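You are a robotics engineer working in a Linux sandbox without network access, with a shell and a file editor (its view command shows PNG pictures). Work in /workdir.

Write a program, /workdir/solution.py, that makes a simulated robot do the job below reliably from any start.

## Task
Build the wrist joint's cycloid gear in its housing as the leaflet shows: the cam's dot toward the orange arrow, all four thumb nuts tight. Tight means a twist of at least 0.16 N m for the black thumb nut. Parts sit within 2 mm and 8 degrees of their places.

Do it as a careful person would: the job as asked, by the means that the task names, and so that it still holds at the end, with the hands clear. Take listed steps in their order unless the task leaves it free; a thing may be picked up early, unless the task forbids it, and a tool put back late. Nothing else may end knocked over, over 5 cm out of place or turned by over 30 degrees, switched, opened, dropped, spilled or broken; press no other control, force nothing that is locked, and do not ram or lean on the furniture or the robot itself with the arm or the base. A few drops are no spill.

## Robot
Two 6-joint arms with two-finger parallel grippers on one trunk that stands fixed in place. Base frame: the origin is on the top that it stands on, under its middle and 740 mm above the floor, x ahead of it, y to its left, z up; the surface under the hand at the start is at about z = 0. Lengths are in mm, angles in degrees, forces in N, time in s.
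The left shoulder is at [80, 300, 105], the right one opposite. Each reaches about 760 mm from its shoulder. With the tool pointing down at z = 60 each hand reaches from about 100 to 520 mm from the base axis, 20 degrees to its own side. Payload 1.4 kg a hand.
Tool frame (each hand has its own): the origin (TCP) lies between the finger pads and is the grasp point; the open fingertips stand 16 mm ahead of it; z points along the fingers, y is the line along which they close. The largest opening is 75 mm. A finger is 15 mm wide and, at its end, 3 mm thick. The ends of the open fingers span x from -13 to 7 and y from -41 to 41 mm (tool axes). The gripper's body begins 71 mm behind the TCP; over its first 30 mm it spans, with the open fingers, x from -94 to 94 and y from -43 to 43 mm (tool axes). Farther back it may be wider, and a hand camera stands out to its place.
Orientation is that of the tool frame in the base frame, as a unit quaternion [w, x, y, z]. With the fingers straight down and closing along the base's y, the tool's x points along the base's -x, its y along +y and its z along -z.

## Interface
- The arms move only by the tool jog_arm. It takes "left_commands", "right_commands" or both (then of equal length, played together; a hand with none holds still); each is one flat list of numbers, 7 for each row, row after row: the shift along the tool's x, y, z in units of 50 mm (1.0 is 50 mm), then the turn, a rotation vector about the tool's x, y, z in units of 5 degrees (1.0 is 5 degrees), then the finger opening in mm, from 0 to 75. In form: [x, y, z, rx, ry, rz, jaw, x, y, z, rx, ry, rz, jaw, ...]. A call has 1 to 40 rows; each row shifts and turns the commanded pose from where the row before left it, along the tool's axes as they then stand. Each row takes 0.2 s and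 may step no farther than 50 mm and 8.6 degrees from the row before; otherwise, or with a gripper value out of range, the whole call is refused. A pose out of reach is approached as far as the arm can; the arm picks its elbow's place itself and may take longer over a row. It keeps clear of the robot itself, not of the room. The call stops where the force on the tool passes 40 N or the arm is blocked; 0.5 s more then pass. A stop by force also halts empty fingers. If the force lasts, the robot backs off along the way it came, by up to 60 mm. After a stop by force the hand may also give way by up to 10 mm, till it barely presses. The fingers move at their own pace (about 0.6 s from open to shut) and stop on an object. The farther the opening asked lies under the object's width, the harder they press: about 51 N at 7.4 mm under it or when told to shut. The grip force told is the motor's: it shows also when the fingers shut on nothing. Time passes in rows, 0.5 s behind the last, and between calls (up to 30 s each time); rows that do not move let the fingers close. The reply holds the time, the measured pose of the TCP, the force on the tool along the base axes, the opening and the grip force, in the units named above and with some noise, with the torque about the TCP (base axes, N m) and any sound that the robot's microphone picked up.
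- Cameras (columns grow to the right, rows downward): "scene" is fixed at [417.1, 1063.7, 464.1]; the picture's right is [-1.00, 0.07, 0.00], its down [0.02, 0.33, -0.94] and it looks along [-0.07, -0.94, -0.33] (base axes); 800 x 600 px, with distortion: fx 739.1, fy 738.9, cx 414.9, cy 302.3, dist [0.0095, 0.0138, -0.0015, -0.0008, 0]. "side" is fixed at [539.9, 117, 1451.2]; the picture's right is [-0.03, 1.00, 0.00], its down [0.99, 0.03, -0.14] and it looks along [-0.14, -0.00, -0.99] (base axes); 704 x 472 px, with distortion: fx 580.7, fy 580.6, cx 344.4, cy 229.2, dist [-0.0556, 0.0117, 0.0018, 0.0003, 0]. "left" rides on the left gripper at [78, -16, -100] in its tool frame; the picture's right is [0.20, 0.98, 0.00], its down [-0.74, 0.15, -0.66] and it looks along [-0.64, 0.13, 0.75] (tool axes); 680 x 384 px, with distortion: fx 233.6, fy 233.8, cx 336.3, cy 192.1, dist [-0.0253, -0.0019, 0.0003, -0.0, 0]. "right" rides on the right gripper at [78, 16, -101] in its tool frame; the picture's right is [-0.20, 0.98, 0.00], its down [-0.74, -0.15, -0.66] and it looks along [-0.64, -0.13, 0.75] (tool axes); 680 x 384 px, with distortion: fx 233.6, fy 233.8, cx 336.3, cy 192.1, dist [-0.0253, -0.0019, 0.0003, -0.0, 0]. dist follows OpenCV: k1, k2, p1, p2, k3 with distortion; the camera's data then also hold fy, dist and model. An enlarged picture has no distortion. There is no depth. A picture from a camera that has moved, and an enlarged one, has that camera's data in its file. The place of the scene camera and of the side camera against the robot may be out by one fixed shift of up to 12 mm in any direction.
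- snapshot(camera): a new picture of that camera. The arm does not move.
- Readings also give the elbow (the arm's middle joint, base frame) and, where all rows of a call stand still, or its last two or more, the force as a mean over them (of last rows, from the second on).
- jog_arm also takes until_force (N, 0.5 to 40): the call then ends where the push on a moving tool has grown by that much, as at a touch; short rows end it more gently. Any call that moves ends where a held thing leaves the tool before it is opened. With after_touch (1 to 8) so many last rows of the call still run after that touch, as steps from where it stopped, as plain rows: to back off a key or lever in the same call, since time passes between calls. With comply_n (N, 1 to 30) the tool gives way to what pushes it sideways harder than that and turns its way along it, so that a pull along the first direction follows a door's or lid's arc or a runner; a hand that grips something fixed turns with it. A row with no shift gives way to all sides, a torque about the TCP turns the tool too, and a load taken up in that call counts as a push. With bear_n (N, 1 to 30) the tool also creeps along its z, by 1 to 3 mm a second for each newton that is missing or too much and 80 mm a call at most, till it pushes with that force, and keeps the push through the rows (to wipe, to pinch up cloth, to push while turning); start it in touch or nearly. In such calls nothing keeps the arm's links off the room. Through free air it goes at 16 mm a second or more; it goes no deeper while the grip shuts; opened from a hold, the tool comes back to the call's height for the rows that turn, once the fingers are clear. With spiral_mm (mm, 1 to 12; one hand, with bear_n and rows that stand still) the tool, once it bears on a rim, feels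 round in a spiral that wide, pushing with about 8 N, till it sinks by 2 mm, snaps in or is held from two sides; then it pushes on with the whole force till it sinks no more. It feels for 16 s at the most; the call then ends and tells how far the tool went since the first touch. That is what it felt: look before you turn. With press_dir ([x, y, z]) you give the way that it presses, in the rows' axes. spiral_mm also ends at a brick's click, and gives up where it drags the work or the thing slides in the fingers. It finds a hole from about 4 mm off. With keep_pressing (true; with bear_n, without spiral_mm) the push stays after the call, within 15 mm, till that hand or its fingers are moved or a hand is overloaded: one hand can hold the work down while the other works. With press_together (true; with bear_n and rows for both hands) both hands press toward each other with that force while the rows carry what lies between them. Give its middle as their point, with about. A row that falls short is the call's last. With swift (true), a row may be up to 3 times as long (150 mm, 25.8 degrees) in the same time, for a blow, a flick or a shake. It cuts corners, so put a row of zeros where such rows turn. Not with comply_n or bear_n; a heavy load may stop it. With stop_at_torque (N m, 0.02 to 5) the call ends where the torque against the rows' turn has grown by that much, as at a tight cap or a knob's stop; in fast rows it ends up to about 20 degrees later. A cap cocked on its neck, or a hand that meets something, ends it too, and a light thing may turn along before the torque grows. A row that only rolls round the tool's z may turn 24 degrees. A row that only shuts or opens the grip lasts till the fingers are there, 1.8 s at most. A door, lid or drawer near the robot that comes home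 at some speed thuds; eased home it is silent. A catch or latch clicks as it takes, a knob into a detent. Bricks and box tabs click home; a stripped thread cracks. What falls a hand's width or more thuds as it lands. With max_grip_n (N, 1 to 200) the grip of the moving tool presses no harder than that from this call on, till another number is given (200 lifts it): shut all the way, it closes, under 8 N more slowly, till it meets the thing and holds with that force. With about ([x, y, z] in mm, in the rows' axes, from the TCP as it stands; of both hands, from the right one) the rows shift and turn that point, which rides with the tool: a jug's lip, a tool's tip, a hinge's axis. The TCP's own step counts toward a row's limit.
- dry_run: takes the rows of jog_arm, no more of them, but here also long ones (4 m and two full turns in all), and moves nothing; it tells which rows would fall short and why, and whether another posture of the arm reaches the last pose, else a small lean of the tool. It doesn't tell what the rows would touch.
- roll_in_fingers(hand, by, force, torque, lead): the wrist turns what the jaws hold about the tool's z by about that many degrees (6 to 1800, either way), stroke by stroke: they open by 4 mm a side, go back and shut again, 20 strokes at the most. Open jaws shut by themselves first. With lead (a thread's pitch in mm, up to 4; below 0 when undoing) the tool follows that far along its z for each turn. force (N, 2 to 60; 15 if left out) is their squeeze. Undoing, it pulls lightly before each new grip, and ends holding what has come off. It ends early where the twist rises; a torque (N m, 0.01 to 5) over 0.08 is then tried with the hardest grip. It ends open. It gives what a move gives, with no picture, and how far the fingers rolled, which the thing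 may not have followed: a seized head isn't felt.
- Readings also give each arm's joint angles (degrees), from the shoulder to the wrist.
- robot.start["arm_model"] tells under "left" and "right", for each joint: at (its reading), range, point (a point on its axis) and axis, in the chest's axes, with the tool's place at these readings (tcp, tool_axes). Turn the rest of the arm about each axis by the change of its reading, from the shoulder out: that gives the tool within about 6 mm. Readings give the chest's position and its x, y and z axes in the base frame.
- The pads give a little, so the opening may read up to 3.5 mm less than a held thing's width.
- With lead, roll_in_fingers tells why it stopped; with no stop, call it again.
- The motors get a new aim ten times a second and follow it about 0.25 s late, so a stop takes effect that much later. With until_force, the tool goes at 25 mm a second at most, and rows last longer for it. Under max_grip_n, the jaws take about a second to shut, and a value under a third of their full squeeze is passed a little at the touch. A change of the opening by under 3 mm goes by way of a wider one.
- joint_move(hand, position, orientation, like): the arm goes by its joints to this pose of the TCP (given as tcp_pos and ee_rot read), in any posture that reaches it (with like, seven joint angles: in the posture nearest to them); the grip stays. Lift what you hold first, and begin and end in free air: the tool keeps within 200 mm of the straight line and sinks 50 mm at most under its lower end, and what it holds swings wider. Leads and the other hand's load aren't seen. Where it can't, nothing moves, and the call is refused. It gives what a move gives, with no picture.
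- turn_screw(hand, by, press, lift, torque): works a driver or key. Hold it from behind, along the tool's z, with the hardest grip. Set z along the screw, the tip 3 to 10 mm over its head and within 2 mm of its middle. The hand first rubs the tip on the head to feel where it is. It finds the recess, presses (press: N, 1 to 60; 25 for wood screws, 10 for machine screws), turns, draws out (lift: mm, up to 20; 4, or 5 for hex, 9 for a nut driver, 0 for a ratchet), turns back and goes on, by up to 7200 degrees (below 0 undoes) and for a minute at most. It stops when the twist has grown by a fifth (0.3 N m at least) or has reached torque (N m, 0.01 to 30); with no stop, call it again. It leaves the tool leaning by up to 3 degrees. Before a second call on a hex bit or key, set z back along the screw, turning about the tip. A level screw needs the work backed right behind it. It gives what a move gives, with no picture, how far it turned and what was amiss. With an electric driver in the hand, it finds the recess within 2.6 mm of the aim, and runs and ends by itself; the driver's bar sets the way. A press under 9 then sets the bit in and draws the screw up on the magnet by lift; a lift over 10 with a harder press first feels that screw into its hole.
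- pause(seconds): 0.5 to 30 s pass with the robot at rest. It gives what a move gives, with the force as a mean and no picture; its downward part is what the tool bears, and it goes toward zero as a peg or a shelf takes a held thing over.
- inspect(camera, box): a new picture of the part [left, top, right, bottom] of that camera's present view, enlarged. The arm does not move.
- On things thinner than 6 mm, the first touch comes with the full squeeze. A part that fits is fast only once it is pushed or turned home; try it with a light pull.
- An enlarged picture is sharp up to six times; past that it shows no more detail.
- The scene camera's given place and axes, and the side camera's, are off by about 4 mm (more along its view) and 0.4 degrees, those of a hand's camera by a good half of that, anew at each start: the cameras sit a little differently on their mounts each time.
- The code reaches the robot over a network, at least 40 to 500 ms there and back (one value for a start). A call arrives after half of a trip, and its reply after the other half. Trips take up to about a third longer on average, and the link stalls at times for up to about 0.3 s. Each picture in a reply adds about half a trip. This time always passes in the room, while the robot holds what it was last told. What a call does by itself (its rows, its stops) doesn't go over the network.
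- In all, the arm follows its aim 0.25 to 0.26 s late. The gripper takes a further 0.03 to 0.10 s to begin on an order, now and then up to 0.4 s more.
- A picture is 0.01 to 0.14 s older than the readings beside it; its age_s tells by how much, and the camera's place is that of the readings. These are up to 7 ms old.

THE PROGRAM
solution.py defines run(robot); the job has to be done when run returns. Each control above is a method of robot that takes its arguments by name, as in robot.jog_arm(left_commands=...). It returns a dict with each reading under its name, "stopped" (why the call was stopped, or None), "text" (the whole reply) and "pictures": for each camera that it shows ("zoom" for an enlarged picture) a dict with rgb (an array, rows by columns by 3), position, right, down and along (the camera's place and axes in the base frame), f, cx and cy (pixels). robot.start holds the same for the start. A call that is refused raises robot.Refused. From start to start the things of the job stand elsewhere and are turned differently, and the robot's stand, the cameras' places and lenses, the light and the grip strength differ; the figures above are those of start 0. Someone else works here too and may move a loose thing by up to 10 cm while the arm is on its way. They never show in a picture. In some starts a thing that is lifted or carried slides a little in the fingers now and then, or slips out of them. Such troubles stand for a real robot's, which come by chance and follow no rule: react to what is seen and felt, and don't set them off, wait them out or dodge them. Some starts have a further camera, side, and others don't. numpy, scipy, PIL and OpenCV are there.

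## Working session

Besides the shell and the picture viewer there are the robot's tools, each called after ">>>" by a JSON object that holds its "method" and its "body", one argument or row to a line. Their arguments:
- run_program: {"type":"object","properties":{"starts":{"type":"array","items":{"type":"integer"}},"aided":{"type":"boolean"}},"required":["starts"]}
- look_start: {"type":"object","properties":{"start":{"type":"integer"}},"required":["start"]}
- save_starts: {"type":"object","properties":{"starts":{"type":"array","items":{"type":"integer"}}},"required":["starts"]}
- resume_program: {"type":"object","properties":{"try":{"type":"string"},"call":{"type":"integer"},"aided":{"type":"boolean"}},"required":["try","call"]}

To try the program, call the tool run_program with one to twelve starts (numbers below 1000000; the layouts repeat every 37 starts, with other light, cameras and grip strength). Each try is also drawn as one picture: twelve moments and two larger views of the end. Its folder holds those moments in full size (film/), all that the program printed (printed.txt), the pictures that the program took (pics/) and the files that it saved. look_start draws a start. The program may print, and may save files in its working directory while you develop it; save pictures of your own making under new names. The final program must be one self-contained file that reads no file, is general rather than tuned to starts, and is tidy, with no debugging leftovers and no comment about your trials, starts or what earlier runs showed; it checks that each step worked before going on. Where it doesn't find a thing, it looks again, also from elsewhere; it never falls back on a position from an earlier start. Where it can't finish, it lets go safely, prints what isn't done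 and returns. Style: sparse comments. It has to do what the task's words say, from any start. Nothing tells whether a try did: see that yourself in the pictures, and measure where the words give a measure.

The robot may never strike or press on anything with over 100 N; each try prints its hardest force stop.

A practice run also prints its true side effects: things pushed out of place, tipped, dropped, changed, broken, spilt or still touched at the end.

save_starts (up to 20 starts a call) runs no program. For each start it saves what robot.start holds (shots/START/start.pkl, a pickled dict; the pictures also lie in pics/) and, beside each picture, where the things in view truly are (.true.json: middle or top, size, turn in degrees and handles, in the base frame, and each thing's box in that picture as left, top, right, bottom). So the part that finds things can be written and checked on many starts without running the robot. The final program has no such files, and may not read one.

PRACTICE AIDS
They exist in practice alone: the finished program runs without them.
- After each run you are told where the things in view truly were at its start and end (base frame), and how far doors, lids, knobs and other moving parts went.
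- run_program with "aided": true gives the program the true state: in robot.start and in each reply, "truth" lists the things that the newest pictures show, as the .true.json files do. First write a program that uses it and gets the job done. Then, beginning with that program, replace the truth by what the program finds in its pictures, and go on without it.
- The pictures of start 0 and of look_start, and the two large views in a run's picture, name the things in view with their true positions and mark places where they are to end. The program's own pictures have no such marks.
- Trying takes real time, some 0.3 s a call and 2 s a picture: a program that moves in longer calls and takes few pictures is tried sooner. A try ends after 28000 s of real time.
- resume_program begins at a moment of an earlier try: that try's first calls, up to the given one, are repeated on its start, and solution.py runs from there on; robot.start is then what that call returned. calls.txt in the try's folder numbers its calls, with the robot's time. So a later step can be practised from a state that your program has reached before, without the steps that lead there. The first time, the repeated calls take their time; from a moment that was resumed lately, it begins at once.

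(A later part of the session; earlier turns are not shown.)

>>> {"method": "run_program", "body": {
  "starts": [318,355,392,217,203,213,197,206,219,208,212,194]
}}

```text
start 318: the program ran to its end; ended at 2504 s after 1700 calls; force stops 0; side effects: none; picture: runs/033_start318/film.png
truly, at the start (base frame, mm): eccentric cam middle [161.0, 192.0, 9.0], turned 121.0 degrees; bronze roller middle [435.0, -209.0, 8.0], turned 55.0 degrees; bronze roller middle [188.0, 73.0, 8.0], turned -103.0 degrees; bronze roller middle [163.0, -32.0, 8.0], turned 35.0 degrees; bronze roller middle [225.0, -165.0, 8.0], turned 84.0 degrees; bronze roller middle [62.0, -115.0, 8.0], turned 81.0 degrees; bronze roller middle [330.0, -49.0, 8.0], turned 83.0 degrees; bronze roller middle [281.0, -62.0, 8.0], turned 138.0 degrees; bronze roller middle [287.0, -169.0, 8.0], turned 17.0 degrees; cycloid disc middle [261.0, 48.0, 12.0], turned 157.0 degrees; output flange middle [457.0, -91.0, 20.0], turned -164.0 degrees; ball bearing middle [231.0, -269.0, 5.0], turned -161.0 degrees; gear cover middle [516.0, -320.0, 11.0], turned -33.0 degrees; black thumb nut middle [691.0, -267.0, 8.0], turned -57.0 degrees; black thumb nut middle [401.0, -248.0, 8.0], turned -32.0 degrees; black thumb nut middle [404.0, -454.0, 8.0], turned -135.0 degrees
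truly, at the end (base frame, mm): eccentric cam middle [373.0, -140.0, 65.0], turned -45.0 degrees; bronze roller middle [407.0, -138.0, 64.0], turned 71.0 degrees; bronze roller middle [346.0, -163.0, 64.0], turned -159.0 degrees; bronze roller middle [335.0, -138.0, 64.0], turned 10.0 degrees; bronze roller middle [346.0, -112.0, 64.0], turned 59.0 degrees; bronze roller middle [371.0, -174.0, 64.0], turned 87.0 degrees; bronze roller middle [397.0, -112.0, 64.0], turned -3.0 degrees; bronze roller middle [372.0, -102.0, 64.0], turned 83.0 degrees; bronze roller middle [397.0, -163.0, 64.0], turned -8.0 degrees; cycloid disc middle [374.0, -141.0, 68.0], turned 109.0 degrees; output flange middle [371.0, -138.0, 94.0], turned -148.0 degrees; ball bearing middle [371.0, -138.0, 90.0], turned -126.0 degrees; gear cover middle [371.0, -137.0, 97.0], turned -45.0 degrees; black thumb nut middle [371.0, -67.0, 101.0], turned -62.0 degrees; black thumb nut middle [442.0, -138.0, 101.0], turned 4.0 degrees; black thumb nut middle [371.0, -209.0, 101.0], turned 45.0 degrees
Mishap: the right arm was stopped: out of reach.
Mishap: the right arm was stopped: stopped in row 9 (right hand): the held thing left the tool; the commanded pose is now the measured one.
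Mishap: the right arm cannot reach there.
The gear is built.

start 355: the program ran to its end; ended at 2677 s after 1838 calls; force stops 0; side effects: none; picture: runs/033_start355/film.png
truly, at the start (base frame, mm): eccentric cam middle [161.0, 192.0, 9.0], turned 121.0 degrees; bronze roller middle [435.0, -209.0, 8.0], turned 55.0 degrees; bronze roller middle [188.0, 73.0, 8.0], turned -103.0 degrees; bronze roller middle [163.0, -32.0, 8.0], turned 35.0 degrees; bronze roller middle [225.0, -165.0, 8.0], turned 84.0 degrees; bronze roller middle [62.0, -115.0, 8.0], turned 81.0 degrees; bronze roller middle [330.0, -49.0, 8.0], turned 83.0 degrees; bronze roller middle [281.0, -62.0, 8.0], turned 138.0 degrees; bronze roller middle [287.0, -169.0, 8.0], turned 17.0 degrees; cycloid disc middle [261.0, 48.0, 12.0], turned 157.0 degrees; output flange middle [457.0, -91.0, 20.0], turned -164.0 degrees; ball bearing middle [231.0, -269.0, 5.0], turned -161.0 degrees; gear cover middle [516.0, -320.0, 11.0], turned -33.0 degrees; black thumb nut middle [691.0, -267.0, 8.0], turned -57.0 degrees; black thumb nut middle [401.0, -248.0, 8.0], turned -32.0 degrees; black thumb nut middle [404.0, -454.0, 8.0], turned -135.0 degrees
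truly, at the end (base frame, mm): eccentric cam middle [373.0, -140.0, 65.0], turned -46.0 degrees; bronze roller middle [407.0, -138.0, 64.0], turned 72.0 degrees; bronze roller middle [346.0, -163.0, 64.0], turned -158.0 degrees; bronze roller middle [346.0, -112.0, 64.0], turned -9.0 degrees; bronze roller middle [335.0, -138.0, 64.0], turned 99.0 degrees; bronze roller middle [371.0, -174.0, 64.0], turned -73.0 degrees; bronze roller middle [397.0, -113.0, 64.0], turned 39.0 degrees; bronze roller middle [371.0, -102.0, 64.0], turned 85.0 degrees; bronze roller middle [397.0, -163.0, 64.0], turned -8.0 degrees; cycloid disc middle [373.0, -141.0, 68.0], turned 58.0 degrees; output flange middle [372.0, -138.0, 94.0], turned -148.0 degrees; ball bearing middle [372.0, -138.0, 90.0], turned -115.0 degrees; gear cover middle [372.0, -137.0, 97.0], turned -45.0 degrees; black thumb nut middle [301.0, -138.0, 101.0], turned -55.0 degrees; black thumb nut middle [371.0, -67.0, 101.0], turned -22.0 degrees; black thumb nut middle [442.0, -138.0, 101.0], turned -126.0 degrees
Mishap: the right arm was stopped: out of reach.
Mishap: the right arm was stopped: stopped in row 8 (right hand): the held thing left the tool; the commanded pose is now the measured one.
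The gear is built.

start 392: the program ran to its end; ended at 1181 s after 906 calls; force stops 0; side effects: none; picture: runs/033_start392/film.png
truly, at the start (base frame, mm): eccentric cam middle [161.0, 192.0, 9.0], turned 121.0 degrees; bronze roller middle [435.0, -209.0, 8.0], turned 55.0 degrees; bronze roller middle [188.0, 73.0, 8.0], turned -103.0 degrees; bronze roller middle [163.0, -32.0, 8.0], turned 35.0 degrees; bronze roller middle [225.0, -165.0, 8.0], turned 84.0 degrees; bronze roller middle [62.0, -115.0, 8.0], turned 81.0 degrees; bronze roller middle [330.0, -49.0, 8.0], turned 83.0 degrees; bronze roller middle [281.0, -62.0, 8.0], turned 138.0 degrees; bronze roller middle [287.0, -169.0, 8.0], turned 17.0 degrees; cycloid disc middle [261.0, 48.0, 12.0], turned 157.0 degrees; output flange middle [457.0, -91.0, 20.0], turned -164.0 degrees; ball bearing middle [231.0, -269.0, 5.0], turned -161.0 degrees; gear cover middle [516.0, -320.0, 11.0], turned -33.0 degrees; black thumb nut middle [691.0, -267.0, 8.0], turned -57.0 degrees; black thumb nut middle [401.0, -248.0, 8.0], turned -32.0 degrees; black thumb nut middle [404.0, -454.0, 8.0], turned -135.0 degrees
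truly, at the end (base frame, mm): eccentric cam middle [373.0, -140.0, 65.0], turned -44.0 degrees; bronze roller middle [408.0, -138.0, 64.0], turned 80.0 degrees; bronze roller middle [346.0, -163.0, 64.0], turned -147.0 degrees; bronze roller middle [346.0, -112.0, 64.0], turned 0.0 degrees; bronze roller middle [371.0, -102.0, 64.0], turned 100.0 degrees; bronze roller middle [371.0, -174.0, 64.0], turned 86.0 degrees; bronze roller middle [397.0, -112.0, 64.0], turned 109.0 degrees; bronze roller middle [335.0, -138.0, 64.0], turned -30.0 degrees; bronze roller middle [397.0, -163.0, 64.0], turned -18.0 degrees; cycloid disc middle [374.0, -140.0, 68.0], turned 161.0 degrees; output flange middle [372.0, -138.0, 94.0], turned -148.0 degrees; gear cover middle [372.0, -138.0, 97.0], turned -45.0 degrees; black thumb nut middle [371.0, -67.0, 108.0], turned -22.0 degrees; black thumb nut middle [371.0, -209.0, 108.0], turned 25.0 degrees; black thumb nut middle [301.0, -138.0, 108.0], turned -69.0 degrees; black thumb nut middle [775.0, -120.0, 8.0], turned 113.0 degrees
Mishap: the right arm was stopped: out of reach.
Mishap: no thumb nut is to be seen.
Mishap: a thumb nut does not show on its stud.
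Mishap: a thumb nut does not show on its stud.
Mishap: a thumb nut does not show on its stud.
Mishap: a thumb nut does not show on its stud.
Giving up: it did not work in several tries.
Not done: 4 x thumb nut not tight.

start 217: the program ran to its end; ended at 2269 s after 1468 calls; force stops 0; side effects: none; picture: runs/033_start217/film.png
truly, at the start (base frame, mm): eccentric cam middle [159.0, 98.0, 9.0], turned -150.0 degrees; bronze roller middle [96.0, 64.0, 8.0], turned -39.0 degrees; bronze roller middle [228.0, 207.0, 8.0], turned -172.0 degrees; bronze roller middle [282.0, 160.0, 8.0], turned -20.0 degrees; bronze roller middle [279.0, 17.0, 8.0], turned 117.0 degrees; bronze roller middle [310.0, 138.0, 8.0], turned 142.0 degrees; bronze roller middle [317.0, 102.0, 8.0], turned 137.0 degrees; bronze roller middle [278.0, -73.0, 8.0], turned -104.0 degrees; bronze roller middle [48.0, 146.0, 8.0], turned 11.0 degrees; cycloid disc middle [189.0, -97.0, 12.0], turned 89.0 degrees; output flange middle [285.0, -162.0, 20.0], turned -21.0 degrees; ball bearing middle [403.0, 38.0, 5.0], turned -118.0 degrees; gear cover middle [531.0, -170.0, 11.0], turned 103.0 degrees; black thumb nut middle [708.0, -351.0, 8.0], turned -66.0 degrees; black thumb nut middle [472.0, -18.0, 8.0], turned -10.0 degrees; black thumb nut middle [607.0, -303.0, 8.0], turned 172.0 degrees
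truly, at the end (base frame, mm): eccentric cam middle [373.0, -69.0, 65.0], turned -45.0 degrees; bronze roller middle [335.0, -67.0, 64.0], turned 4.0 degrees; bronze roller middle [345.0, -93.0, 64.0], turned 153.0 degrees; bronze roller middle [345.0, -42.0, 64.0], turned -33.0 degrees; bronze roller middle [408.0, -67.0, 64.0], turned 73.0 degrees; bronze roller middle [371.0, -31.0, 64.0], turned 94.0 degrees; bronze roller middle [397.0, -41.0, 64.0], turned 110.0 degrees; bronze roller middle [371.0, -103.0, 64.0], turned -52.0 degrees; cycloid disc middle [373.0, -69.0, 68.0], turned 58.0 degrees; output flange middle [372.0, -67.0, 94.0], turned 6.0 degrees; ball bearing middle [372.0, -67.0, 90.0], turned -124.0 degrees; gear cover middle [372.0, -67.0, 97.0], turned 135.0 degrees; black thumb nut middle [371.0, 4.0, 101.0], turned -66.0 degrees; black thumb nut middle [442.0, -67.0, 101.0], turned -70.0 degrees; black thumb nut middle [301.0, -67.0, 101.0], turned -173.0 degrees; black thumb nut middle [371.0, -138.0, 101.0], turned -31.0 degrees
The gear is built.

start 203: the program ran to its end; ended at 2496 s after 1473 calls; force stops 0; side effects: none; picture: runs/033_start203/film.png
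truly, at the start (base frame, mm): eccentric cam middle [288.0, -176.0, 9.0], turned -165.0 degrees; bronze roller middle [506.0, -46.0, 8.0], turned -115.0 degrees; bronze roller middle [171.0, 59.0, 8.0], turned 145.0 degrees; bronze roller middle [325.0, -191.0, 8.0], turned -130.0 degrees; bronze roller middle [297.0, 283.0, 8.0], turned 161.0 degrees; bronze roller middle [79.0, 136.0, 8.0], turned -154.0 degrees; bronze roller middle [140.0, 90.0, 8.0], turned 40.0 degrees; bronze roller middle [318.0, 12.0, 8.0], turned -67.0 degrees; bronze roller middle [293.0, 100.0, 8.0], turned 88.0 degrees; cycloid disc middle [240.0, -96.0, 12.0], turned 15.0 degrees; output flange middle [678.0, -270.0, 20.0], turned 168.0 degrees; ball bearing middle [337.0, -301.0, 5.0], turned -158.0 degrees; gear cover middle [507.0, -193.0, 11.0], turned 53.0 degrees; black thumb nut middle [773.0, -135.0, 8.0], turned 138.0 degrees; black thumb nut middle [485.0, -371.0, 8.0], turned -73.0 degrees; black thumb nut middle [642.0, -420.0, 8.0], turned 68.0 degrees
truly, at the end (base frame, mm): eccentric cam middle [373.0, -69.0, 65.0], turned -45.0 degrees; bronze roller middle [397.0, -42.0, 64.0], turned -121.0 degrees; bronze roller middle [346.0, -42.0, 64.0], turned 111.0 degrees; bronze roller middle [407.0, -67.0, 64.0], turned -124.0 degrees; bronze roller middle [371.0, -103.0, 64.0], turned 107.0 degrees; bronze roller middle [346.0, -92.0, 64.0], turned 59.0 degrees; bronze roller middle [335.0, -67.0, 64.0], turned 5.0 degrees; bronze roller middle [397.0, -93.0, 64.0], turned -140.0 degrees; bronze roller middle [371.0, -31.0, 64.0], turned 54.0 degrees; cycloid disc middle [372.0, -69.0, 68.0], turned 6.0 degrees; output flange middle [372.0, -67.0, 94.0], turned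 -148.0 degrees; ball bearing middle [372.0, -67.0, 90.0], turned -123.0 degrees; gear cover middle [372.0, -67.0, 97.0], turned 45.0 degrees; black thumb nut middle [371.0, -138.0, 101.0], turned 124.0 degrees; black thumb nut middle [301.0, -67.0, 101.0], turned -54.0 degrees; black thumb nut middle [371.0, 4.0, 101.0], turned 78.0 degrees
The gear is built.

start 213: the program ran to its end; ended at 2270 s after 1614 calls; force stops 0; side effects: none; picture: runs/033_start213/film.png
truly, at the start (base frame, mm): eccentric cam middle [160.0, 185.0, 9.0], turned -28.0 degrees; bronze roller middle [204.0, 58.0, 8.0], turned -157.0 degrees; bronze roller middle [294.0, 102.0, 8.0], turned 149.0 degrees; bronze roller middle [87.0, -10.0, 8.0], turned 4.0 degrees; bronze roller middle [340.0, 273.0, 8.0], turned -106.0 degrees; bronze roller middle [303.0, 54.0, 8.0], turned 47.0 degrees; bronze roller middle [292.0, 146.0, 8.0], turned -41.0 degrees; bronze roller middle [403.0, 58.0, 8.0], turned 79.0 degrees; bronze roller middle [256.0, 71.0, 8.0], turned -81.0 degrees; cycloid disc middle [232.0, -88.0, 12.0], turned -156.0 degrees; output flange middle [408.0, -255.0, 20.0], turned -63.0 degrees; ball bearing middle [769.0, -174.0, 5.0], turned 75.0 degrees; gear cover middle [534.0, -154.0, 11.0], turned 134.0 degrees; black thumb nut middle [491.0, -447.0, 8.0], turned 54.0 degrees; black thumb nut middle [492.0, -23.0, 8.0], turned -97.0 degrees; black thumb nut middle [485.0, -282.0, 8.0], turned -177.0 degrees
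truly, at the end (base frame, mm): eccentric cam middle [373.0, -69.0, 65.0], turned -45.0 degrees; bronze roller middle [346.0, -42.0, 64.0], turned 174.0 degrees; bronze roller middle [371.0, -31.0, 64.0], turned 103.0 degrees; bronze roller middle [346.0, -92.0, 64.0], turned -32.0 degrees; bronze roller middle [372.0, -103.0, 64.0], turned -172.0 degrees; bronze roller middle [408.0, -67.0, 64.0], turned 18.0 degrees; bronze roller middle [335.0, -67.0, 64.0], turned -68.0 degrees; bronze roller middle [397.0, -93.0, 64.0], turned 65.0 degrees; bronze roller middle [397.0, -42.0, 64.0], turned -104.0 degrees; cycloid disc middle [373.0, -67.0, 68.0], turned -96.0 degrees; output flange middle [371.0, -67.0, 94.0], turned -44.0 degrees; ball bearing middle [371.0, -67.0, 90.0], turned 114.0 degrees; gear cover middle [371.0, -66.0, 97.0], turned 135.0 degrees; black thumb nut middle [371.0, -138.0, 101.0], turned 56.0 degrees; black thumb nut middle [442.0, -67.0, 101.0], turned -130.0 degrees; black thumb nut middle [301.0, -67.0, 101.0], turned -177.0 degrees
The gear is built.

start 197: the program ran to its end; ended at 2559 s after 1761 calls; force stops 0; side effects: none; picture: runs/033_start197/film.png
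truly, at the start (base frame, mm): eccentric cam middle [179.0, -95.0, 9.0], turned -31.0 degrees; bronze roller middle [276.0, 101.0, 8.0], turned -139.0 degrees; bronze roller middle [215.0, 66.0, 8.0], turned 42.0 degrees; bronze roller middle [186.0, 4.0, 8.0], turned -67.0 degrees; bronze roller middle [213.0, 167.0, 8.0], turned -17.0 degrees; bronze roller middle [49.0, 160.0, 8.0], turned -105.0 degrees; bronze roller middle [357.0, 255.0, 8.0], turned 63.0 degrees; bronze roller middle [198.0, 290.0, 8.0], turned 28.0 degrees; bronze roller middle [380.0, 80.0, 8.0], turned 70.0 degrees; cycloid disc middle [273.0, 10.0, 12.0], turned -11.0 degrees; output flange middle [643.0, -318.0, 20.0], turned -123.0 degrees; ball bearing middle [488.0, -60.0, 5.0], turned 164.0 degrees; gear cover middle [531.0, -175.0, 11.0], turned -54.0 degrees; black thumb nut middle [255.0, -74.0, 8.0], turned -120.0 degrees; black thumb nut middle [362.0, -205.0, 8.0], turned 145.0 degrees; black thumb nut middle [371.0, -335.0, 8.0], turned -37.0 degrees
truly, at the end (base frame, mm): eccentric cam middle [373.0, -69.0, 65.0], turned -45.0 degrees; bronze roller middle [407.0, -67.0, 64.0], turned -175.0 degrees; bronze roller middle [371.0, -31.0, 64.0], turned 7.0 degrees; bronze roller middle [397.0, -42.0, 64.0], turned -93.0 degrees; bronze roller middle [346.0, -42.0, 64.0], turned -40.0 degrees; bronze roller middle [346.0, -93.0, 64.0], turned -180.0 degrees; bronze roller middle [335.0, -67.0, 64.0], turned -1.0 degrees; bronze roller middle [371.0, -103.0, 64.0], turned -77.0 degrees; bronze roller middle [397.0, -93.0, 64.0], turned 54.0 degrees; cycloid disc middle [372.0, -68.0, 68.0], turned -45.0 degrees; output flange middle [372.0, -67.0, 94.0], turned -96.0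 degrees; ball bearing middle [371.0, -67.0, 90.0], turned 180.0 degrees; gear cover middle [372.0, -67.0, 97.0], turned -45.0 degrees; black thumb nut middle [442.0, -67.0, 101.0], turned -143.0 degrees; black thumb nut middle [301.0, -67.0, 101.0], turned -154.0 degrees; black thumb nut middle [371.0, 4.0, 101.0], turned -29.0 degrees
The gear is built.

start 206: the program ran to its end; ended at 2413 s after 1473 calls; force stops 0; side effects: none; picture: runs/033_start206/film.png
truly, at the start (base frame, mm): eccentric cam middle [261.0, 206.0, 9.0], turned -118.0 degrees; bronze roller middle [347.0, 5.0, 8.0], turned 57.0 degrees; bronze roller middle [273.0, 74.0, 8.0], turned 91.0 degrees; bronze roller middle [321.0, -37.0, 8.0], turned -69.0 degrees; bronze roller middle [265.0, -174.0, 8.0], turned 123.0 degrees; bronze roller middle [93.0, -29.0, 8.0], turned 72.0 degrees; bronze roller middle [498.0, -128.0, 8.0], turned 153.0 degrees; bronze roller middle [159.0, -3.0, 8.0], turned -102.0 degrees; bronze roller middle [309.0, 107.0, 8.0], turned -124.0 degrees; cycloid disc middle [238.0, -91.0, 12.0], turned 120.0 degrees; output flange middle [518.0, -547.0, 20.0], turned -132.0 degrees; ball bearing middle [458.0, -226.0, 5.0], turned -135.0 degrees; gear cover middle [541.0, -286.0, 11.0], turned -43.0 degrees; black thumb nut middle [289.0, -260.0, 8.0], turned 151.0 degrees; black thumb nut middle [770.0, -265.0, 8.0], turned 80.0 degrees; black thumb nut middle [577.0, -448.0, 8.0], turned 158.0 degrees
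truly, at the end (base frame, mm): eccentric cam middle [373.0, -140.0, 65.0], turned -45.0 degrees; bronze roller middle [371.0, -102.0, 64.0], turned 23.0 degrees; bronze roller middle [346.0, -113.0, 64.0], turned 66.0 degrees; bronze roller middle [407.0, -138.0, 64.0], turned -114.0 degrees; bronze roller middle [397.0, -163.0, 64.0], turned 107.0 degrees; bronze roller middle [371.0, -174.0, 64.0], turned -16.0 degrees; bronze roller middle [397.0, -112.0, 64.0], turned 158.0 degrees; bronze roller middle [346.0, -163.0, 64.0], turned -160.0 degrees; cycloid disc middle [373.0, -141.0, 68.0], turned 109.0 degrees; output flange middle [372.0, -138.0, 94.0], turned -96.0 degrees; ball bearing middle [372.0, -138.0, 90.0], turned -141.0 degrees; gear cover middle [372.0, -138.0, 97.0], turned -45.0 degrees; black thumb nut middle [442.0, -138.0, 101.0], turned 126.0 degrees; black thumb nut middle [371.0, -209.0, 101.0], turned 74.0 degrees; black thumb nut middle [371.0, -67.0, 101.0], turned 170.0 degrees; black thumb nut middle [301.0, -138.0, 101.0], turned -105.0 degrees
The gear is built.

start 219: the program ran to its end; ended at 2195 s after 1426 calls; force stops 0; side effects: none; picture: runs/033_start219/film.png
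truly, at the start (base frame, mm): eccentric cam middle [419.0, 305.0, 9.0], turned 168.0 degrees; bronze roller middle [439.0, 134.0, 8.0], turned -86.0 degrees; bronze roller middle [458.0, 168.0, 8.0], turned -78.0 degrees; bronze roller middle [292.0, 267.0, 8.0], turned 134.0 degrees; bronze roller middle [301.0, 146.0, 8.0], turned 29.0 degrees; bronze roller middle [247.0, 210.0, 8.0], turned 76.0 degrees; bronze roller middle [591.0, 270.0, 8.0], turned 138.0 degrees; bronze roller middle [413.0, 178.0, 8.0], turned -89.0 degrees; bronze roller middle [478.0, 39.0, 8.0], turned -67.0 degrees; cycloid disc middle [728.0, 70.0, 12.0], turned 48.0 degrees; output flange middle [251.0, 84.0, 20.0], turned 46.0 degrees; ball bearing middle [8.0, -111.0, 5.0], turned 78.0 degrees; gear cover middle [299.0, -86.0, 11.0], turned -133.0 degrees; black thumb nut middle [171.0, -170.0, 8.0], turned 11.0 degrees; black thumb nut middle [136.0, 93.0, 8.0], turned 175.0 degrees; black thumb nut middle [154.0, -32.0, 8.0], turned -46.0 degrees
truly, at the end (base frame, mm): eccentric cam middle [356.0, 51.0, 65.0], turned -135.0 degrees; bronze roller middle [357.0, 17.0, 64.0], turned -92.0 degrees; bronze roller middle [393.0, 53.0, 64.0], turned -63.0 degrees; bronze roller middle [332.0, 79.0, 64.0], turned 88.0 degrees; bronze roller middle [332.0, 28.0, 64.0], turned 3.0 degrees; bronze roller middle [383.0, 79.0, 64.0], turned 52.0 degrees; bronze roller middle [321.0, 53.0, 64.0], turned 122.0 degrees; bronze roller middle [357.0, 89.0, 64.0], turned -118.0 degrees; bronze roller middle [383.0, 28.0, 64.0], turned -102.0 degrees; cycloid disc middle [356.0, 50.0, 68.0], turned 71.0 degrees; output flange middle [357.0, 53.0, 94.0], turned 70.0 degrees; ball bearing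 middle [357.0, 53.0, 90.0], turned -167.0 degrees; gear cover middle [357.0, 53.0, 97.0], turned -45.0 degrees; black thumb nut middle [428.0, 53.0, 101.0], turned 6.0 degrees; black thumb nut middle [357.0, 124.0, 101.0], turned -126.0 degrees; black thumb nut middle [357.0, -18.0, 101.0], turned -110.0 degrees
Mishap: the left arm was stopped: stopped in row 1 (left hand): the held thing left the tool; the commanded pose is now the measured one.
Mishap: the left arm was stopped: stopped in row 10 (left hand): the held thing left the tool; the commanded pose is now the measured one.
Mishap: the left arm was stopped: stopped in row 9 (left hand): the held thing left the tool; the commanded pose is now the measured one.
The gear is built.

start 208: the program ran to its end; ended at 2113 s after 1482 calls; force stops 0; side effects: none; picture: runs/033_start208/film.png
truly, at the start (base frame, mm): eccentric cam middle [209.0, 88.0, 9.0], turned 134.0 degrees; bronze roller middle [378.0, 34.0, 8.0], turned 121.0 degrees; bronze roller middle [290.0, 84.0, 8.0], turned 97.0 degrees; bronze roller middle [253.0, -82.0, 8.0], turned -16.0 degrees; bronze roller middle [227.0, 234.0, 8.0], turned 56.0 degrees; bronze roller middle [220.0, -154.0, 8.0], turned -10.0 degrees; bronze roller middle [169.0, -89.0, 8.0], turned 84.0 degrees; bronze roller middle [373.0, 225.0, 8.0], turned -35.0 degrees; bronze roller middle [253.0, -17.0, 8.0], turned 112.0 degrees; cycloid disc middle [363.0, 300.0, 12.0], turned 149.0 degrees; output flange middle [440.0, -279.0, 20.0], turned -66.0 degrees; ball bearing middle [729.0, -313.0, 5.0], turned -87.0 degrees; gear cover middle [537.0, -180.0, 11.0], turned -36.0 degrees; black thumb nut middle [748.0, -158.0, 8.0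], turned -161.0 degrees; black thumb nut middle [531.0, -422.0, 8.0], turned -58.0 degrees; black thumb nut middle [625.0, -255.0, 8.0], turned -17.0 degrees
truly, at the end (base frame, mm): eccentric cam middle [373.0, -69.0, 65.0], turned -45.0 degrees; bronze roller middle [397.0, -93.0, 64.0], turned 134.0 degrees; bronze roller middle [346.0, -42.0, 64.0], turned 83.0 degrees; bronze roller middle [407.0, -67.0, 64.0], turned 19.0 degrees; bronze roller middle [371.0, -103.0, 64.0], turned -6.0 degrees; bronze roller middle [371.0, -31.0, 64.0], turned -55.0 degrees; bronze roller middle [335.0, -67.0, 64.0], turned 60.0 degrees; bronze roller middle [345.0, -93.0, 64.0], turned -50.0 degrees; bronze roller middle [397.0, -42.0, 64.0], turned 97.0 degrees; cycloid disc middle [374.0, -70.0, 68.0], turned 109.0 degrees; output flange middle [371.0, -67.0, 94.0], turned -45.0 degrees; ball bearing middle [371.0, -67.0, 90.0], turned -34.0 degrees; gear cover middle [371.0, -67.0, 97.0], turned -45.0 degrees; black thumb nut middle [371.0, -138.0, 101.0], turned -82.0 degrees; black thumb nut middle [371.0, 4.0, 101.0], turned -45.0 degrees; black thumb nut middle [442.0, -67.0, 101.0], turned -24.0 degrees
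Mishap: the right arm was stopped: stopped in row 1 (right hand): the held thing left the tool; the commanded pose is now the measured one.
Mishap: the right arm was stopped: stopped in row 12 (right hand): the held thing left the tool; the commanded pose is now the measured one.
The gear is built.

start 212: the program ran to its end; ended at 2409 s after 1526 calls; force stops 0; side effects: none; picture: runs/033_start212/film.png
truly, at the start (base frame, mm): eccentric cam middle [145.0, 109.0, 9.0], turned -14.0 degrees; bronze roller middle [308.0, 264.0, 8.0], turned 5.0 degrees; bronze roller middle [225.0, 20.0, 8.0], turned -142.0 degrees; bronze roller middle [248.0, 241.0, 8.0], turned 92.0 degrees; bronze roller middle [241.0, 188.0, 8.0], turned -49.0 degrees; bronze roller middle [308.0, -127.0, 8.0], turned 76.0 degrees; bronze roller middle [301.0, 66.0, 8.0], turned 175.0 degrees; bronze roller middle [288.0, -185.0, 8.0], turned 21.0 degrees; bronze roller middle [257.0, -103.0, 8.0], turned 94.0 degrees; cycloid disc middle [53.0, 98.0, 12.0], turned -28.0 degrees; output flange middle [602.0, -346.0, 20.0], turned 59.0 degrees; ball bearing middle [753.0, -270.0, 5.0], turned -139.0 degrees; gear cover middle [486.0, -199.0, 11.0], turned -92.0 degrees; black thumb nut middle [625.0, -224.0, 8.0], turned -133.0 degrees; black thumb nut middle [675.0, -154.0, 8.0], turned 84.0 degrees; black thumb nut middle [671.0, -321.0, 8.0], turned -45.0 degrees
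truly, at the end (base frame, mm): eccentric cam middle [373.0, -69.0, 65.0], turned -45.0 degrees; bronze roller middle [371.0, -103.0, 64.0], turned -48.0 degrees; bronze roller middle [346.0, -42.0, 64.0], turned -167.0 degrees; bronze roller middle [346.0, -93.0, 64.0], turned 38.0 degrees; bronze roller middle [335.0, -67.0, 64.0], turned -35.0 degrees; bronze roller middle [397.0, -92.0, 64.0], turned 71.0 degrees; bronze roller middle [371.0, -31.0, 64.0], turned 145.0 degrees; bronze roller middle [397.0, -42.0, 64.0], turned 24.0 degrees; bronze roller middle [407.0, -67.0, 64.0], turned 81.0 degrees; cycloid disc middle [374.0, -69.0, 68.0], turned -148.0 degrees; output flange middle [372.0, -67.0, 94.0], turned 109.0 degrees; ball bearing middle [371.0, -67.0, 90.0], turned -108.0 degrees; gear cover middle [372.0, -67.0, 97.0], turned -135.0 degrees; black thumb nut middle [301.0, -67.0, 101.0], turned -130.0 degrees; black thumb nut middle [442.0, -67.0, 101.0], turned 75.0 degrees; black thumb nut middle [371.0, 4.0, 101.0], turned 78.0 degrees
Mishap: the bearing has left the fingers.
The gear is built.

start 194: the program ran to its end; ended at 1916 s after 1464 calls; force stops 0; side effects: none; picture: runs/033_start194/film.png
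truly, at the start (base frame, mm): eccentric cam middle [90.0, 170.0, 9.0], turned 171.0 degrees; bronze roller middle [257.0, -49.0, 8.0], turned -24.0 degrees; bronze roller middle [174.0, 70.0, 8.0], turned 135.0 degrees; bronze roller middle [184.0, 16.0, 8.0], turned 130.0 degrees; bronze roller middle [129.0, 209.0, 8.0], turned -47.0 degrees; bronze roller middle [379.0, -237.0, 8.0], turned 80.0 degrees; bronze roller middle [126.0, 26.0, 8.0], turned -67.0 degrees; bronze roller middle [399.0, 298.0, 8.0], turned 26.0 degrees; bronze roller middle [278.0, 111.0, 8.0], turned 136.0 degrees; cycloid disc middle [310.0, 38.0, 12.0], turned -154.0 degrees; output flange middle [737.0, -177.0, 20.0], turned -88.0 degrees; ball bearing middle [455.0, -257.0, 5.0], turned 63.0 degrees; gear cover middle [536.0, -156.0, 11.0], turned -39.0 degrees; black thumb nut middle [284.0, -143.0, 8.0], turned 49.0 degrees; black thumb nut middle [622.0, -244.0, 8.0], turned 19.0 degrees; black thumb nut middle [475.0, -34.0, 8.0], turned 68.0 degrees
truly, at the end (base frame, mm): eccentric cam middle [373.0, -69.0, 65.0], turned -44.0 degrees; bronze roller middle [397.0, -93.0, 64.0], turned -117.0 degrees; bronze roller middle [346.0, -41.0, 64.0], turned 111.0 degrees; bronze roller middle [372.0, -31.0, 64.0], turned 134.0 degrees; bronze roller middle [372.0, -103.0, 64.0], turned -141.0 degrees; bronze roller middle [407.0, -67.0, 64.0], turned 85.0 degrees; bronze roller middle [336.0, -67.0, 64.0], turned -102.0 degrees; bronze roller middle [346.0, -93.0, 64.0], turned -19.0 degrees; bronze roller middle [397.0, -41.0, 64.0], turned 111.0 degrees; cycloid disc middle [375.0, -69.0, 68.0], turned 161.0 degrees; output flange middle [371.0, -67.0, 94.0], turned -45.0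 degrees; ball bearing middle [372.0, -67.0, 90.0], turned 88.0 degrees; gear cover middle [372.0, -67.0, 97.0], turned -45.0 degrees; black thumb nut middle [442.0, -67.0, 101.0], turned 93.0 degrees; black thumb nut middle [371.0, 4.0, 101.0], turned 13.0 degrees; black thumb nut middle [301.0, -67.0, 101.0], turned 33.0 degrees
Mishap: a move was refused: row 1 steps farther than a row can; nothing moved.
Mishap: a move was refused: row 1 steps farther than a row can; nothing moved.
Mishap: a move was refused: row 1 steps farther than a row can; nothing moved.
Mishap: a move was refused: row 1 steps farther than a row can; nothing moved.
The gear is built.
```

```bash
cd /workdir; grep -n "PLAN\|TROUBLE\|LOST\|SEATED\|SITS\|STATE\|STUCK\|tighten\|NUT\|misfit\|fallen" runs/033_start392/log.txt | tail -75 | cut -c1-200
```

```text
539: 515.0  147 SEATED roller 0 [-0.42  1.05  0.01]
543: 519.4  148   misfit roller 0.98 100 270
544: 519.4  148 SITS roller [-0.06 -0.36  0.    0.48  0.17 -0.05]
545: 519.4  148 PLAN roller 5 2.77 True 10.0
593: 563.7  155 SEATED roller 0 [ 1.07 -0.38  0.04]
597: 568.0  155   misfit roller 0.99 99 291
598: 568.0  155 SITS roller [ 0.19  0.06 -0.   -0.21 -0.04 -0.59]
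599: 568.0  157 PLAN roller 6 0.64 True 10.0
623: 601.7  163 PLAN roller 6 0.64 True 10.0
654: 631.9  166 SEATED roller 0 [-0.12  0.89  0.04]
658: 636.4  166   misfit roller 0.99 100 308
659: 636.4  166 SITS roller [ 0.03 -0.19 -0.    0.24  0.15  0.07]
660: 636.4  167 PLAN roller 7 1.03 True 10.0
691: 669.5  170 SEATED roller 0 [-0.22  0.42  0.05]
695: 673.9  171   misfit roller 0.99 99 318
696: 673.9  171 SITS roller [-0.    0.01  0.    0.1   0.26  0.28]
697: 673.9  171 STATE roller
698: 673.9  171 PLAN disc 0 1.16 True 10.0
738: 713.0  175 SEATED disc 0 [-0.26  0.91  0.56]
742: 717.3  175   misfit disc 0.89 352 330
743: 717.3  175 SITS disc [ 0.   -0.06  0.09 -0.46  0.22  0.73]
744: 717.3  175 STATE disc
745: 717.3  176 PLAN flange 0 0.82 True 10.0
781: 752.0  180 SEATED flange 0 [-0.44  0.19  0.2 ]
785: 756.1  181   misfit flange 0.91 304 344
786: 756.1  181 SITS flange [-0.25 -0.13 -0.13 -0.23  0.16  0.89]
787: 756.1  181 STATE flange
788: 756.1  181 PLAN bearing 0 0.83 True 10.0
824: 789.2  184 SEATED bearing 0 [-0.13  0.6   0.84]
828: 793.1  184   misfit bearing 0.98 133 356
829: 793.1  184 SITS bearing [ 0.2   0.01 -0.   -0.45 -0.35  0.8 ]
830: 793.1  184 STATE bearing
831: 793.1  185 PLAN cover 0 1.0 True 10.0
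870: 831.3  189 SEATED cover 0 [-0.26 -0.97  0.5 ]
874: 835.2  190 SITS cover [ 0.1  -0.35 -0.    0.13  0.94 -0.19]
875: 835.2  190 STATE cover
876: 835.2  190 PLAN thumb nut 0 11.74 False 10.0
897: 865.6  195 PLAN thumb nut 0 1.17 True 10.0
903: 868.0  196 PLAN thumb nut 0 9.39 False 10.0
910: 873.4  197 LOST thumb nut [ 426.53 -249.     11.35]
911: 873.4  198 PLAN thumb nut 0 1.07 True 10.0
939: 902.1  200 SEATED thumb nut 0 [-0.47 -0.03 -0.89]
943: 906.3  200   misfit thumb nut 0.99 84 391
944: 906.3  200 SITS thumb nut [-0.08  0.95  0.    0.34 -0.09 -0.8 ]
945: 906.3  201 PLAN thumb nut 1 0.53 True 10.0
978: 935.3  204 SEATED thumb nut 0 [-0.79  0.04 -1.42]
982: 939.2  204   misfit thumb nut 0.98 84 405
983: 939.2  204 SITS thumb nut [-1.09 -0.71 -0.    0.37  0.34 -1.06]
984: 939.2  205 PLAN thumb nut 2 5.25 True 10.0
1027: 977.0  208 SEATED thumb nut 0 [ 0.5  -0.11  0.09]
1031: 981.0  208   misfit thumb nut 1.0 98 420
1032: 981.0  208 SITS thumb nut [0.09 0.85 0.   0.24 0.1  0.01]
1108:1046.9  227 TROUBLE no thumb nut is to be seen
1120:1051.3  231   fallen thumb nut 0.62 124 [73.84 43.52 52.91] 136.58 [62.76 37.18 61.36] 482
1121:1051.3  233   fallen thumb nut 0.72 54 [50.7  55.28 51.24] 87.04 [38.31 51.25 65.45] 483
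1122:1051.3  233 PLAN thumb nut 3 5.53 False 10.0
1145:1095.1  239 PLAN thumb nut 3 0.64 True 10.0
1151:1098.9  240 PLAN thumb nut 3 12.4 False 10.0
1177:1133.3  245 PLAN thumb nut 3 0.64 True 10.0
1208:1160.9  247 SEATED thumb nut 0 [-0.27 -0.26 -0.59]
1212:1164.8  248   misfit thumb nut 0.98 84 511
1213:1164.8  248 SITS thumb nut [ 0.37 -1.2  -0.   -0.52  0.18 -0.1 ]
1214:1164.8  248 STATE nut
1215:1164.8  248 tighten 0 right 20
1217:1169.1  248   misfit thumb nut 0.29 77 513
1218:1169.1  248 TROUBLE a thumb nut does not show on its stud
1219:1169.1  248 tighten 0 right 20
1221:1171.1  249   misfit thumb nut 0.26 92 515
1222:1171.1  249 TROUBLE a thumb nut does not show on its stud
1223:1171.1  249 tighten 0 right 20
1225:1173.0  249   misfit thumb nut 0.26 77 517
1226:1173.0  249 TROUBLE a thumb nut does not show on its stud
1227:1173.0  249 tighten 0 right 20
1229:1174.9  250   misfit thumb nut 0.29 92 519
1230:1174.9  250 TROUBLE a thumb nut does not show on its stud
```

```bash
cd /workdir; grep -n -B12 -A3 "TROUBLE" runs/033_start194/log.txt | cut -c1-220 | head -90
```

```text
1230-1463.6  196   misfit thumb nut 0.99 83 375
1231-1463.6  196 NUT 5.13 [-0.28 -0.09] False
1232-1465.5  196     steer [-0.45  0.03 -4.25] -> [-0.19 -0.87  4.63] lag [-0.11  0.01  1.   -1.07 -0.35 -0.49] [-0.3  0.5  0.2]
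1233-1466.4  196     settle [ 0.16  0.91 -4.63] -> [ 0.08  0.43 -0.26]
1234-1473.8  196     turn 26 [ 0.14 -0.19  0.05] 21.3 [-0.4  -0.03  0.9 ] [-0.08 -0.06  0.6  -0.64 -0.31 -0.19]
1235-1480.9  196   look 0.83 182 [-0.07  0.05  0.07 -0.67  0.21  0.03] 376
1236-1480.9  196   misfit thumb nut 1.0 83 377
1237-1480.9  196 NUT 4.11 [-0.36 -0.31] False
1238-1482.6  196     steer [-1.28  0.46 -4.92] -> [-0.16 -0.92  3.83] lag [ 0.02 -0.08  0.96 -1.02 -0.1  -0.53] [ 0.9  0.6 -0.9]
1239-1483.4  196     settle [ 0.16  0.95 -3.83] -> [ 0.51  1.32 -0.22]
1240-1484.2  196     settle [ 0.51  1.32 -0.22] -> [-0.19  0.83 -1.01]
1241-1485.0  196     settle [-0.19  0.83 -1.01] -> [ 0.78 -0.48 -0.51]
1242:1486.7  196 TROUBLE a move was refused: row 1 steps farther than a row can; nothing moved
1243-1489.6  196     steer [ 0.  0. 40.] -> [ 1.46  1.39 -0.11] lag [-0.03  0.51  0.35 -0.53 -0.37 -0.44] [-1.8 -1.6 -2. ]
1244-1489.6  196 tighten 1 right 29
1245-1491.0  196   look 0.88 153 [ 0.37  0.59  0.02 -0.81  0.13  1.23] 378
--
1319-1629.1  199     turn 20 [ 0.25 -0.25  0.04] 21.6 [ 1.81 -0.22  0.63] [-0.21  0.04  0.44 -0.71 -0.02  0.25]
1320-1630.1  199     turn 22 [-0.1   0.04  0.03] 21.6 [ 1.56 -0.43  0.44] [-0.15  0.24  0.24 -0.5   0.03 -0.16]
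1321-1631.1  199     turn 24 [ 0.1  -0.12  0.02] 21.6 [ 1.2  -0.78  0.61] [-0.11  0.24  0.21 -0.42  0.09  0.04]
1322-1632.1  199     turn 26 [-0.09  0.22  0.14] 21.6 [ 0.93 -0.76  0.74] [-0.13  0.4  -0.   -0.02  0.04  0.66]
1323-1633.0  199     turn 27 [-0.02 -0.24  0.18] 21.6 [ 0.65 -0.67  0.79] [-0.07  0.2   0.24 -0.09  0.04  1.47]
1324-1633.8  199     turn 28 [-0.02 -0.11  0.31] 21.6 [ 0.7  -1.08  0.73] [-0.09  0.17  0.29 -0.18  0.01  1.68]
1325-1641.2  199   look 0.86 160 [ 0.08 -0.03  0.03 -0.12  0.19 -0.08] 392
1326-1641.2  200   misfit thumb nut 0.99 84 393
1327-1641.2  200 NUT 0.02 [-0.23 -0.27] False
1328-1642.9  200     steer [ 0.37  0.2  -4.69] -> [-1.07 -1.33  3.74] lag [-0.01  0.13  0.7  -0.99 -0.01 -0.57] [1.  0.7 0. ]
1329-1643.8  200     settle [ 1.08  1.35 -3.74] -> [ 1.01  0.86 -1.8 ]
1330-1644.6  200     settle [ 1.01  0.86 -1.8 ] -> [-0.25  0.23  0.92]
1331:1646.1  200 TROUBLE a move was refused: row 1 steps farther than a row can; nothing moved
1332-1648.9  200     steer [ 0.  0. 40.] -> [ 0.74 -0.01  0.24] lag [-0.05  0.49  0.25 -0.6  -0.12 -0.39] [-0.4 -0.7 -0.6]
1333-1648.9  200 tighten 1 right 30
1334-1650.4  200   look 0.84 154 [ 0.35  0.59 -0.04 -0.46  0.15  0.95] 394
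--
1354-1680.8  201   look 0.81 259 [ 0.07  0.17  0.4  -1.99  0.73  0.27] 400
1355-1680.8  202   misfit thumb nut 0.98 84 401
1356-1680.8  202 NUT 5.79 [-0.77  0.27] False
1357-1682.5  202     steer [ 1.45  3.72 -5.8 ] -> [-0.92 -2.31  4.67] lag [ 0.15  0.5   0.4  -0.67 -0.25 -0.55] [2.5 2.  0.5]
1358-1683.4  202     settle [ 0.87  2.33 -4.66] -> [ 0.59 -0.16 -1.01]
1359-1689.0  202     turn 20 [0.12 0.06 0.06] 21.2 [ 0.03 -0.87 -0.62] [-0.06  0.72 -0.13 -0.01 -0.17  0.04]
1360-1695.2  202   look 0.79 261 [-0.12  0.03  0.1  -0.56 -0.34 -0.14] 402
1361-1695.2  202   misfit thumb nut 0.98 88 403
1362-1695.2  202 NUT 5.46 [-0.71  0.05] False
1363-1697.0  202     steer [ 0.55  1.29 -5.15] -> [-0.51 -1.28  5.43] lag [-0.02  0.48  0.59 -0.64 -0.35 -0.66] [-0.1 -1.  -0.6]
1364-1697.8  202     settle [ 0.44  1.29 -5.42] -> [ 0.14 -0.44 -1.87]
1365-1698.6  202     settle [ 0.14 -0.44 -1.87] -> [0.01 0.31 0.89]
1366:1700.2  202 TROUBLE a move was refused: row 1 steps farther than a row can; nothing moved
1367-1702.8  202     steer [ 0.  0. 25.] -> [ 0.97  0.8  -1.06] lag [ 0.01  0.37  0.32 -0.39 -0.06 -0.58] [-0.5  0.7 -0.4]
1368-1702.8  202 tighten 3 right 21
1369-1703.7  202   look 0.73 288 [-0.17  0.31  0.13 -0.49 -1.4  -0.35] 404
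1370-1703.7  203   misfit thumb nut 1.0 84 405
1371-1703.7  203 NUT 5.34 [-0.52  0.22] False
1372-1705.9  203     steer [ -0.95  -1.43 -26.11] -> [-0.69 -0.64  2.63] lag [-0.08 -0.12  0.75 -0.78 -0.27 -0.85] [-0.5  1.7  0. ]
1373-1706.7  203     settle [ 0.69  0.69 -2.62] -> [ 0.58 -0.63 -1.54]
1374-1707.5  203     settle [ 0.58 -0.63 -1.54] -> [ 0.13 -0.73  0.08]
1375-1713.7  203     turn 20 [ 0.13  0.05 -0.01] 21.9 [-0.25 -0.34  0.68] [ 0.03  0.5  -0.11  0.05 -0.11 -0.23]
1376-1719.5  203   look 0.8 260 [-0.07  0.55  0.09 -0.73 -0.16 -0.51] 406
1377-1719.5  203   misfit thumb nut 0.97 88 407
1378-1719.5  203 NUT 5.25 [-0.33  0.04] False
1379-1721.3  203     steer [ 1.57  1.13 -5.1 ] -> [-0.76 -0.27  4.1 ] lag [-0.19  0.13  0.75 -0.74 -0.37 -0.79] [-1.2 -0.2 -0.6]
1380-1722.1  203     settle [ 0.72  0.3  -4.09] -> [ 0.12 -0.47 -2.33]
1381-1722.9  203     settle [ 0.12 -0.47 -2.33] -> [ 0.02 -0.61 -1.02]
1382:1724.5  203 TROUBLE a move was refused: row 1 steps farther than a row can; nothing moved
1383-1727.2  203     steer [ 0.  0. 40.] -> [ 1.68  0.54 -1.4 ] lag [-0.16  0.09  0.71 -0.59 -0.11 -0.54] [ 0.1  0.  -0.4]
1384-1727.2  203 tighten 3 right 22
1385-1728.2  203   look 0.73 291 [-0.24  0.51  0.18 -0.83 -1.53 -0.63] 408
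```

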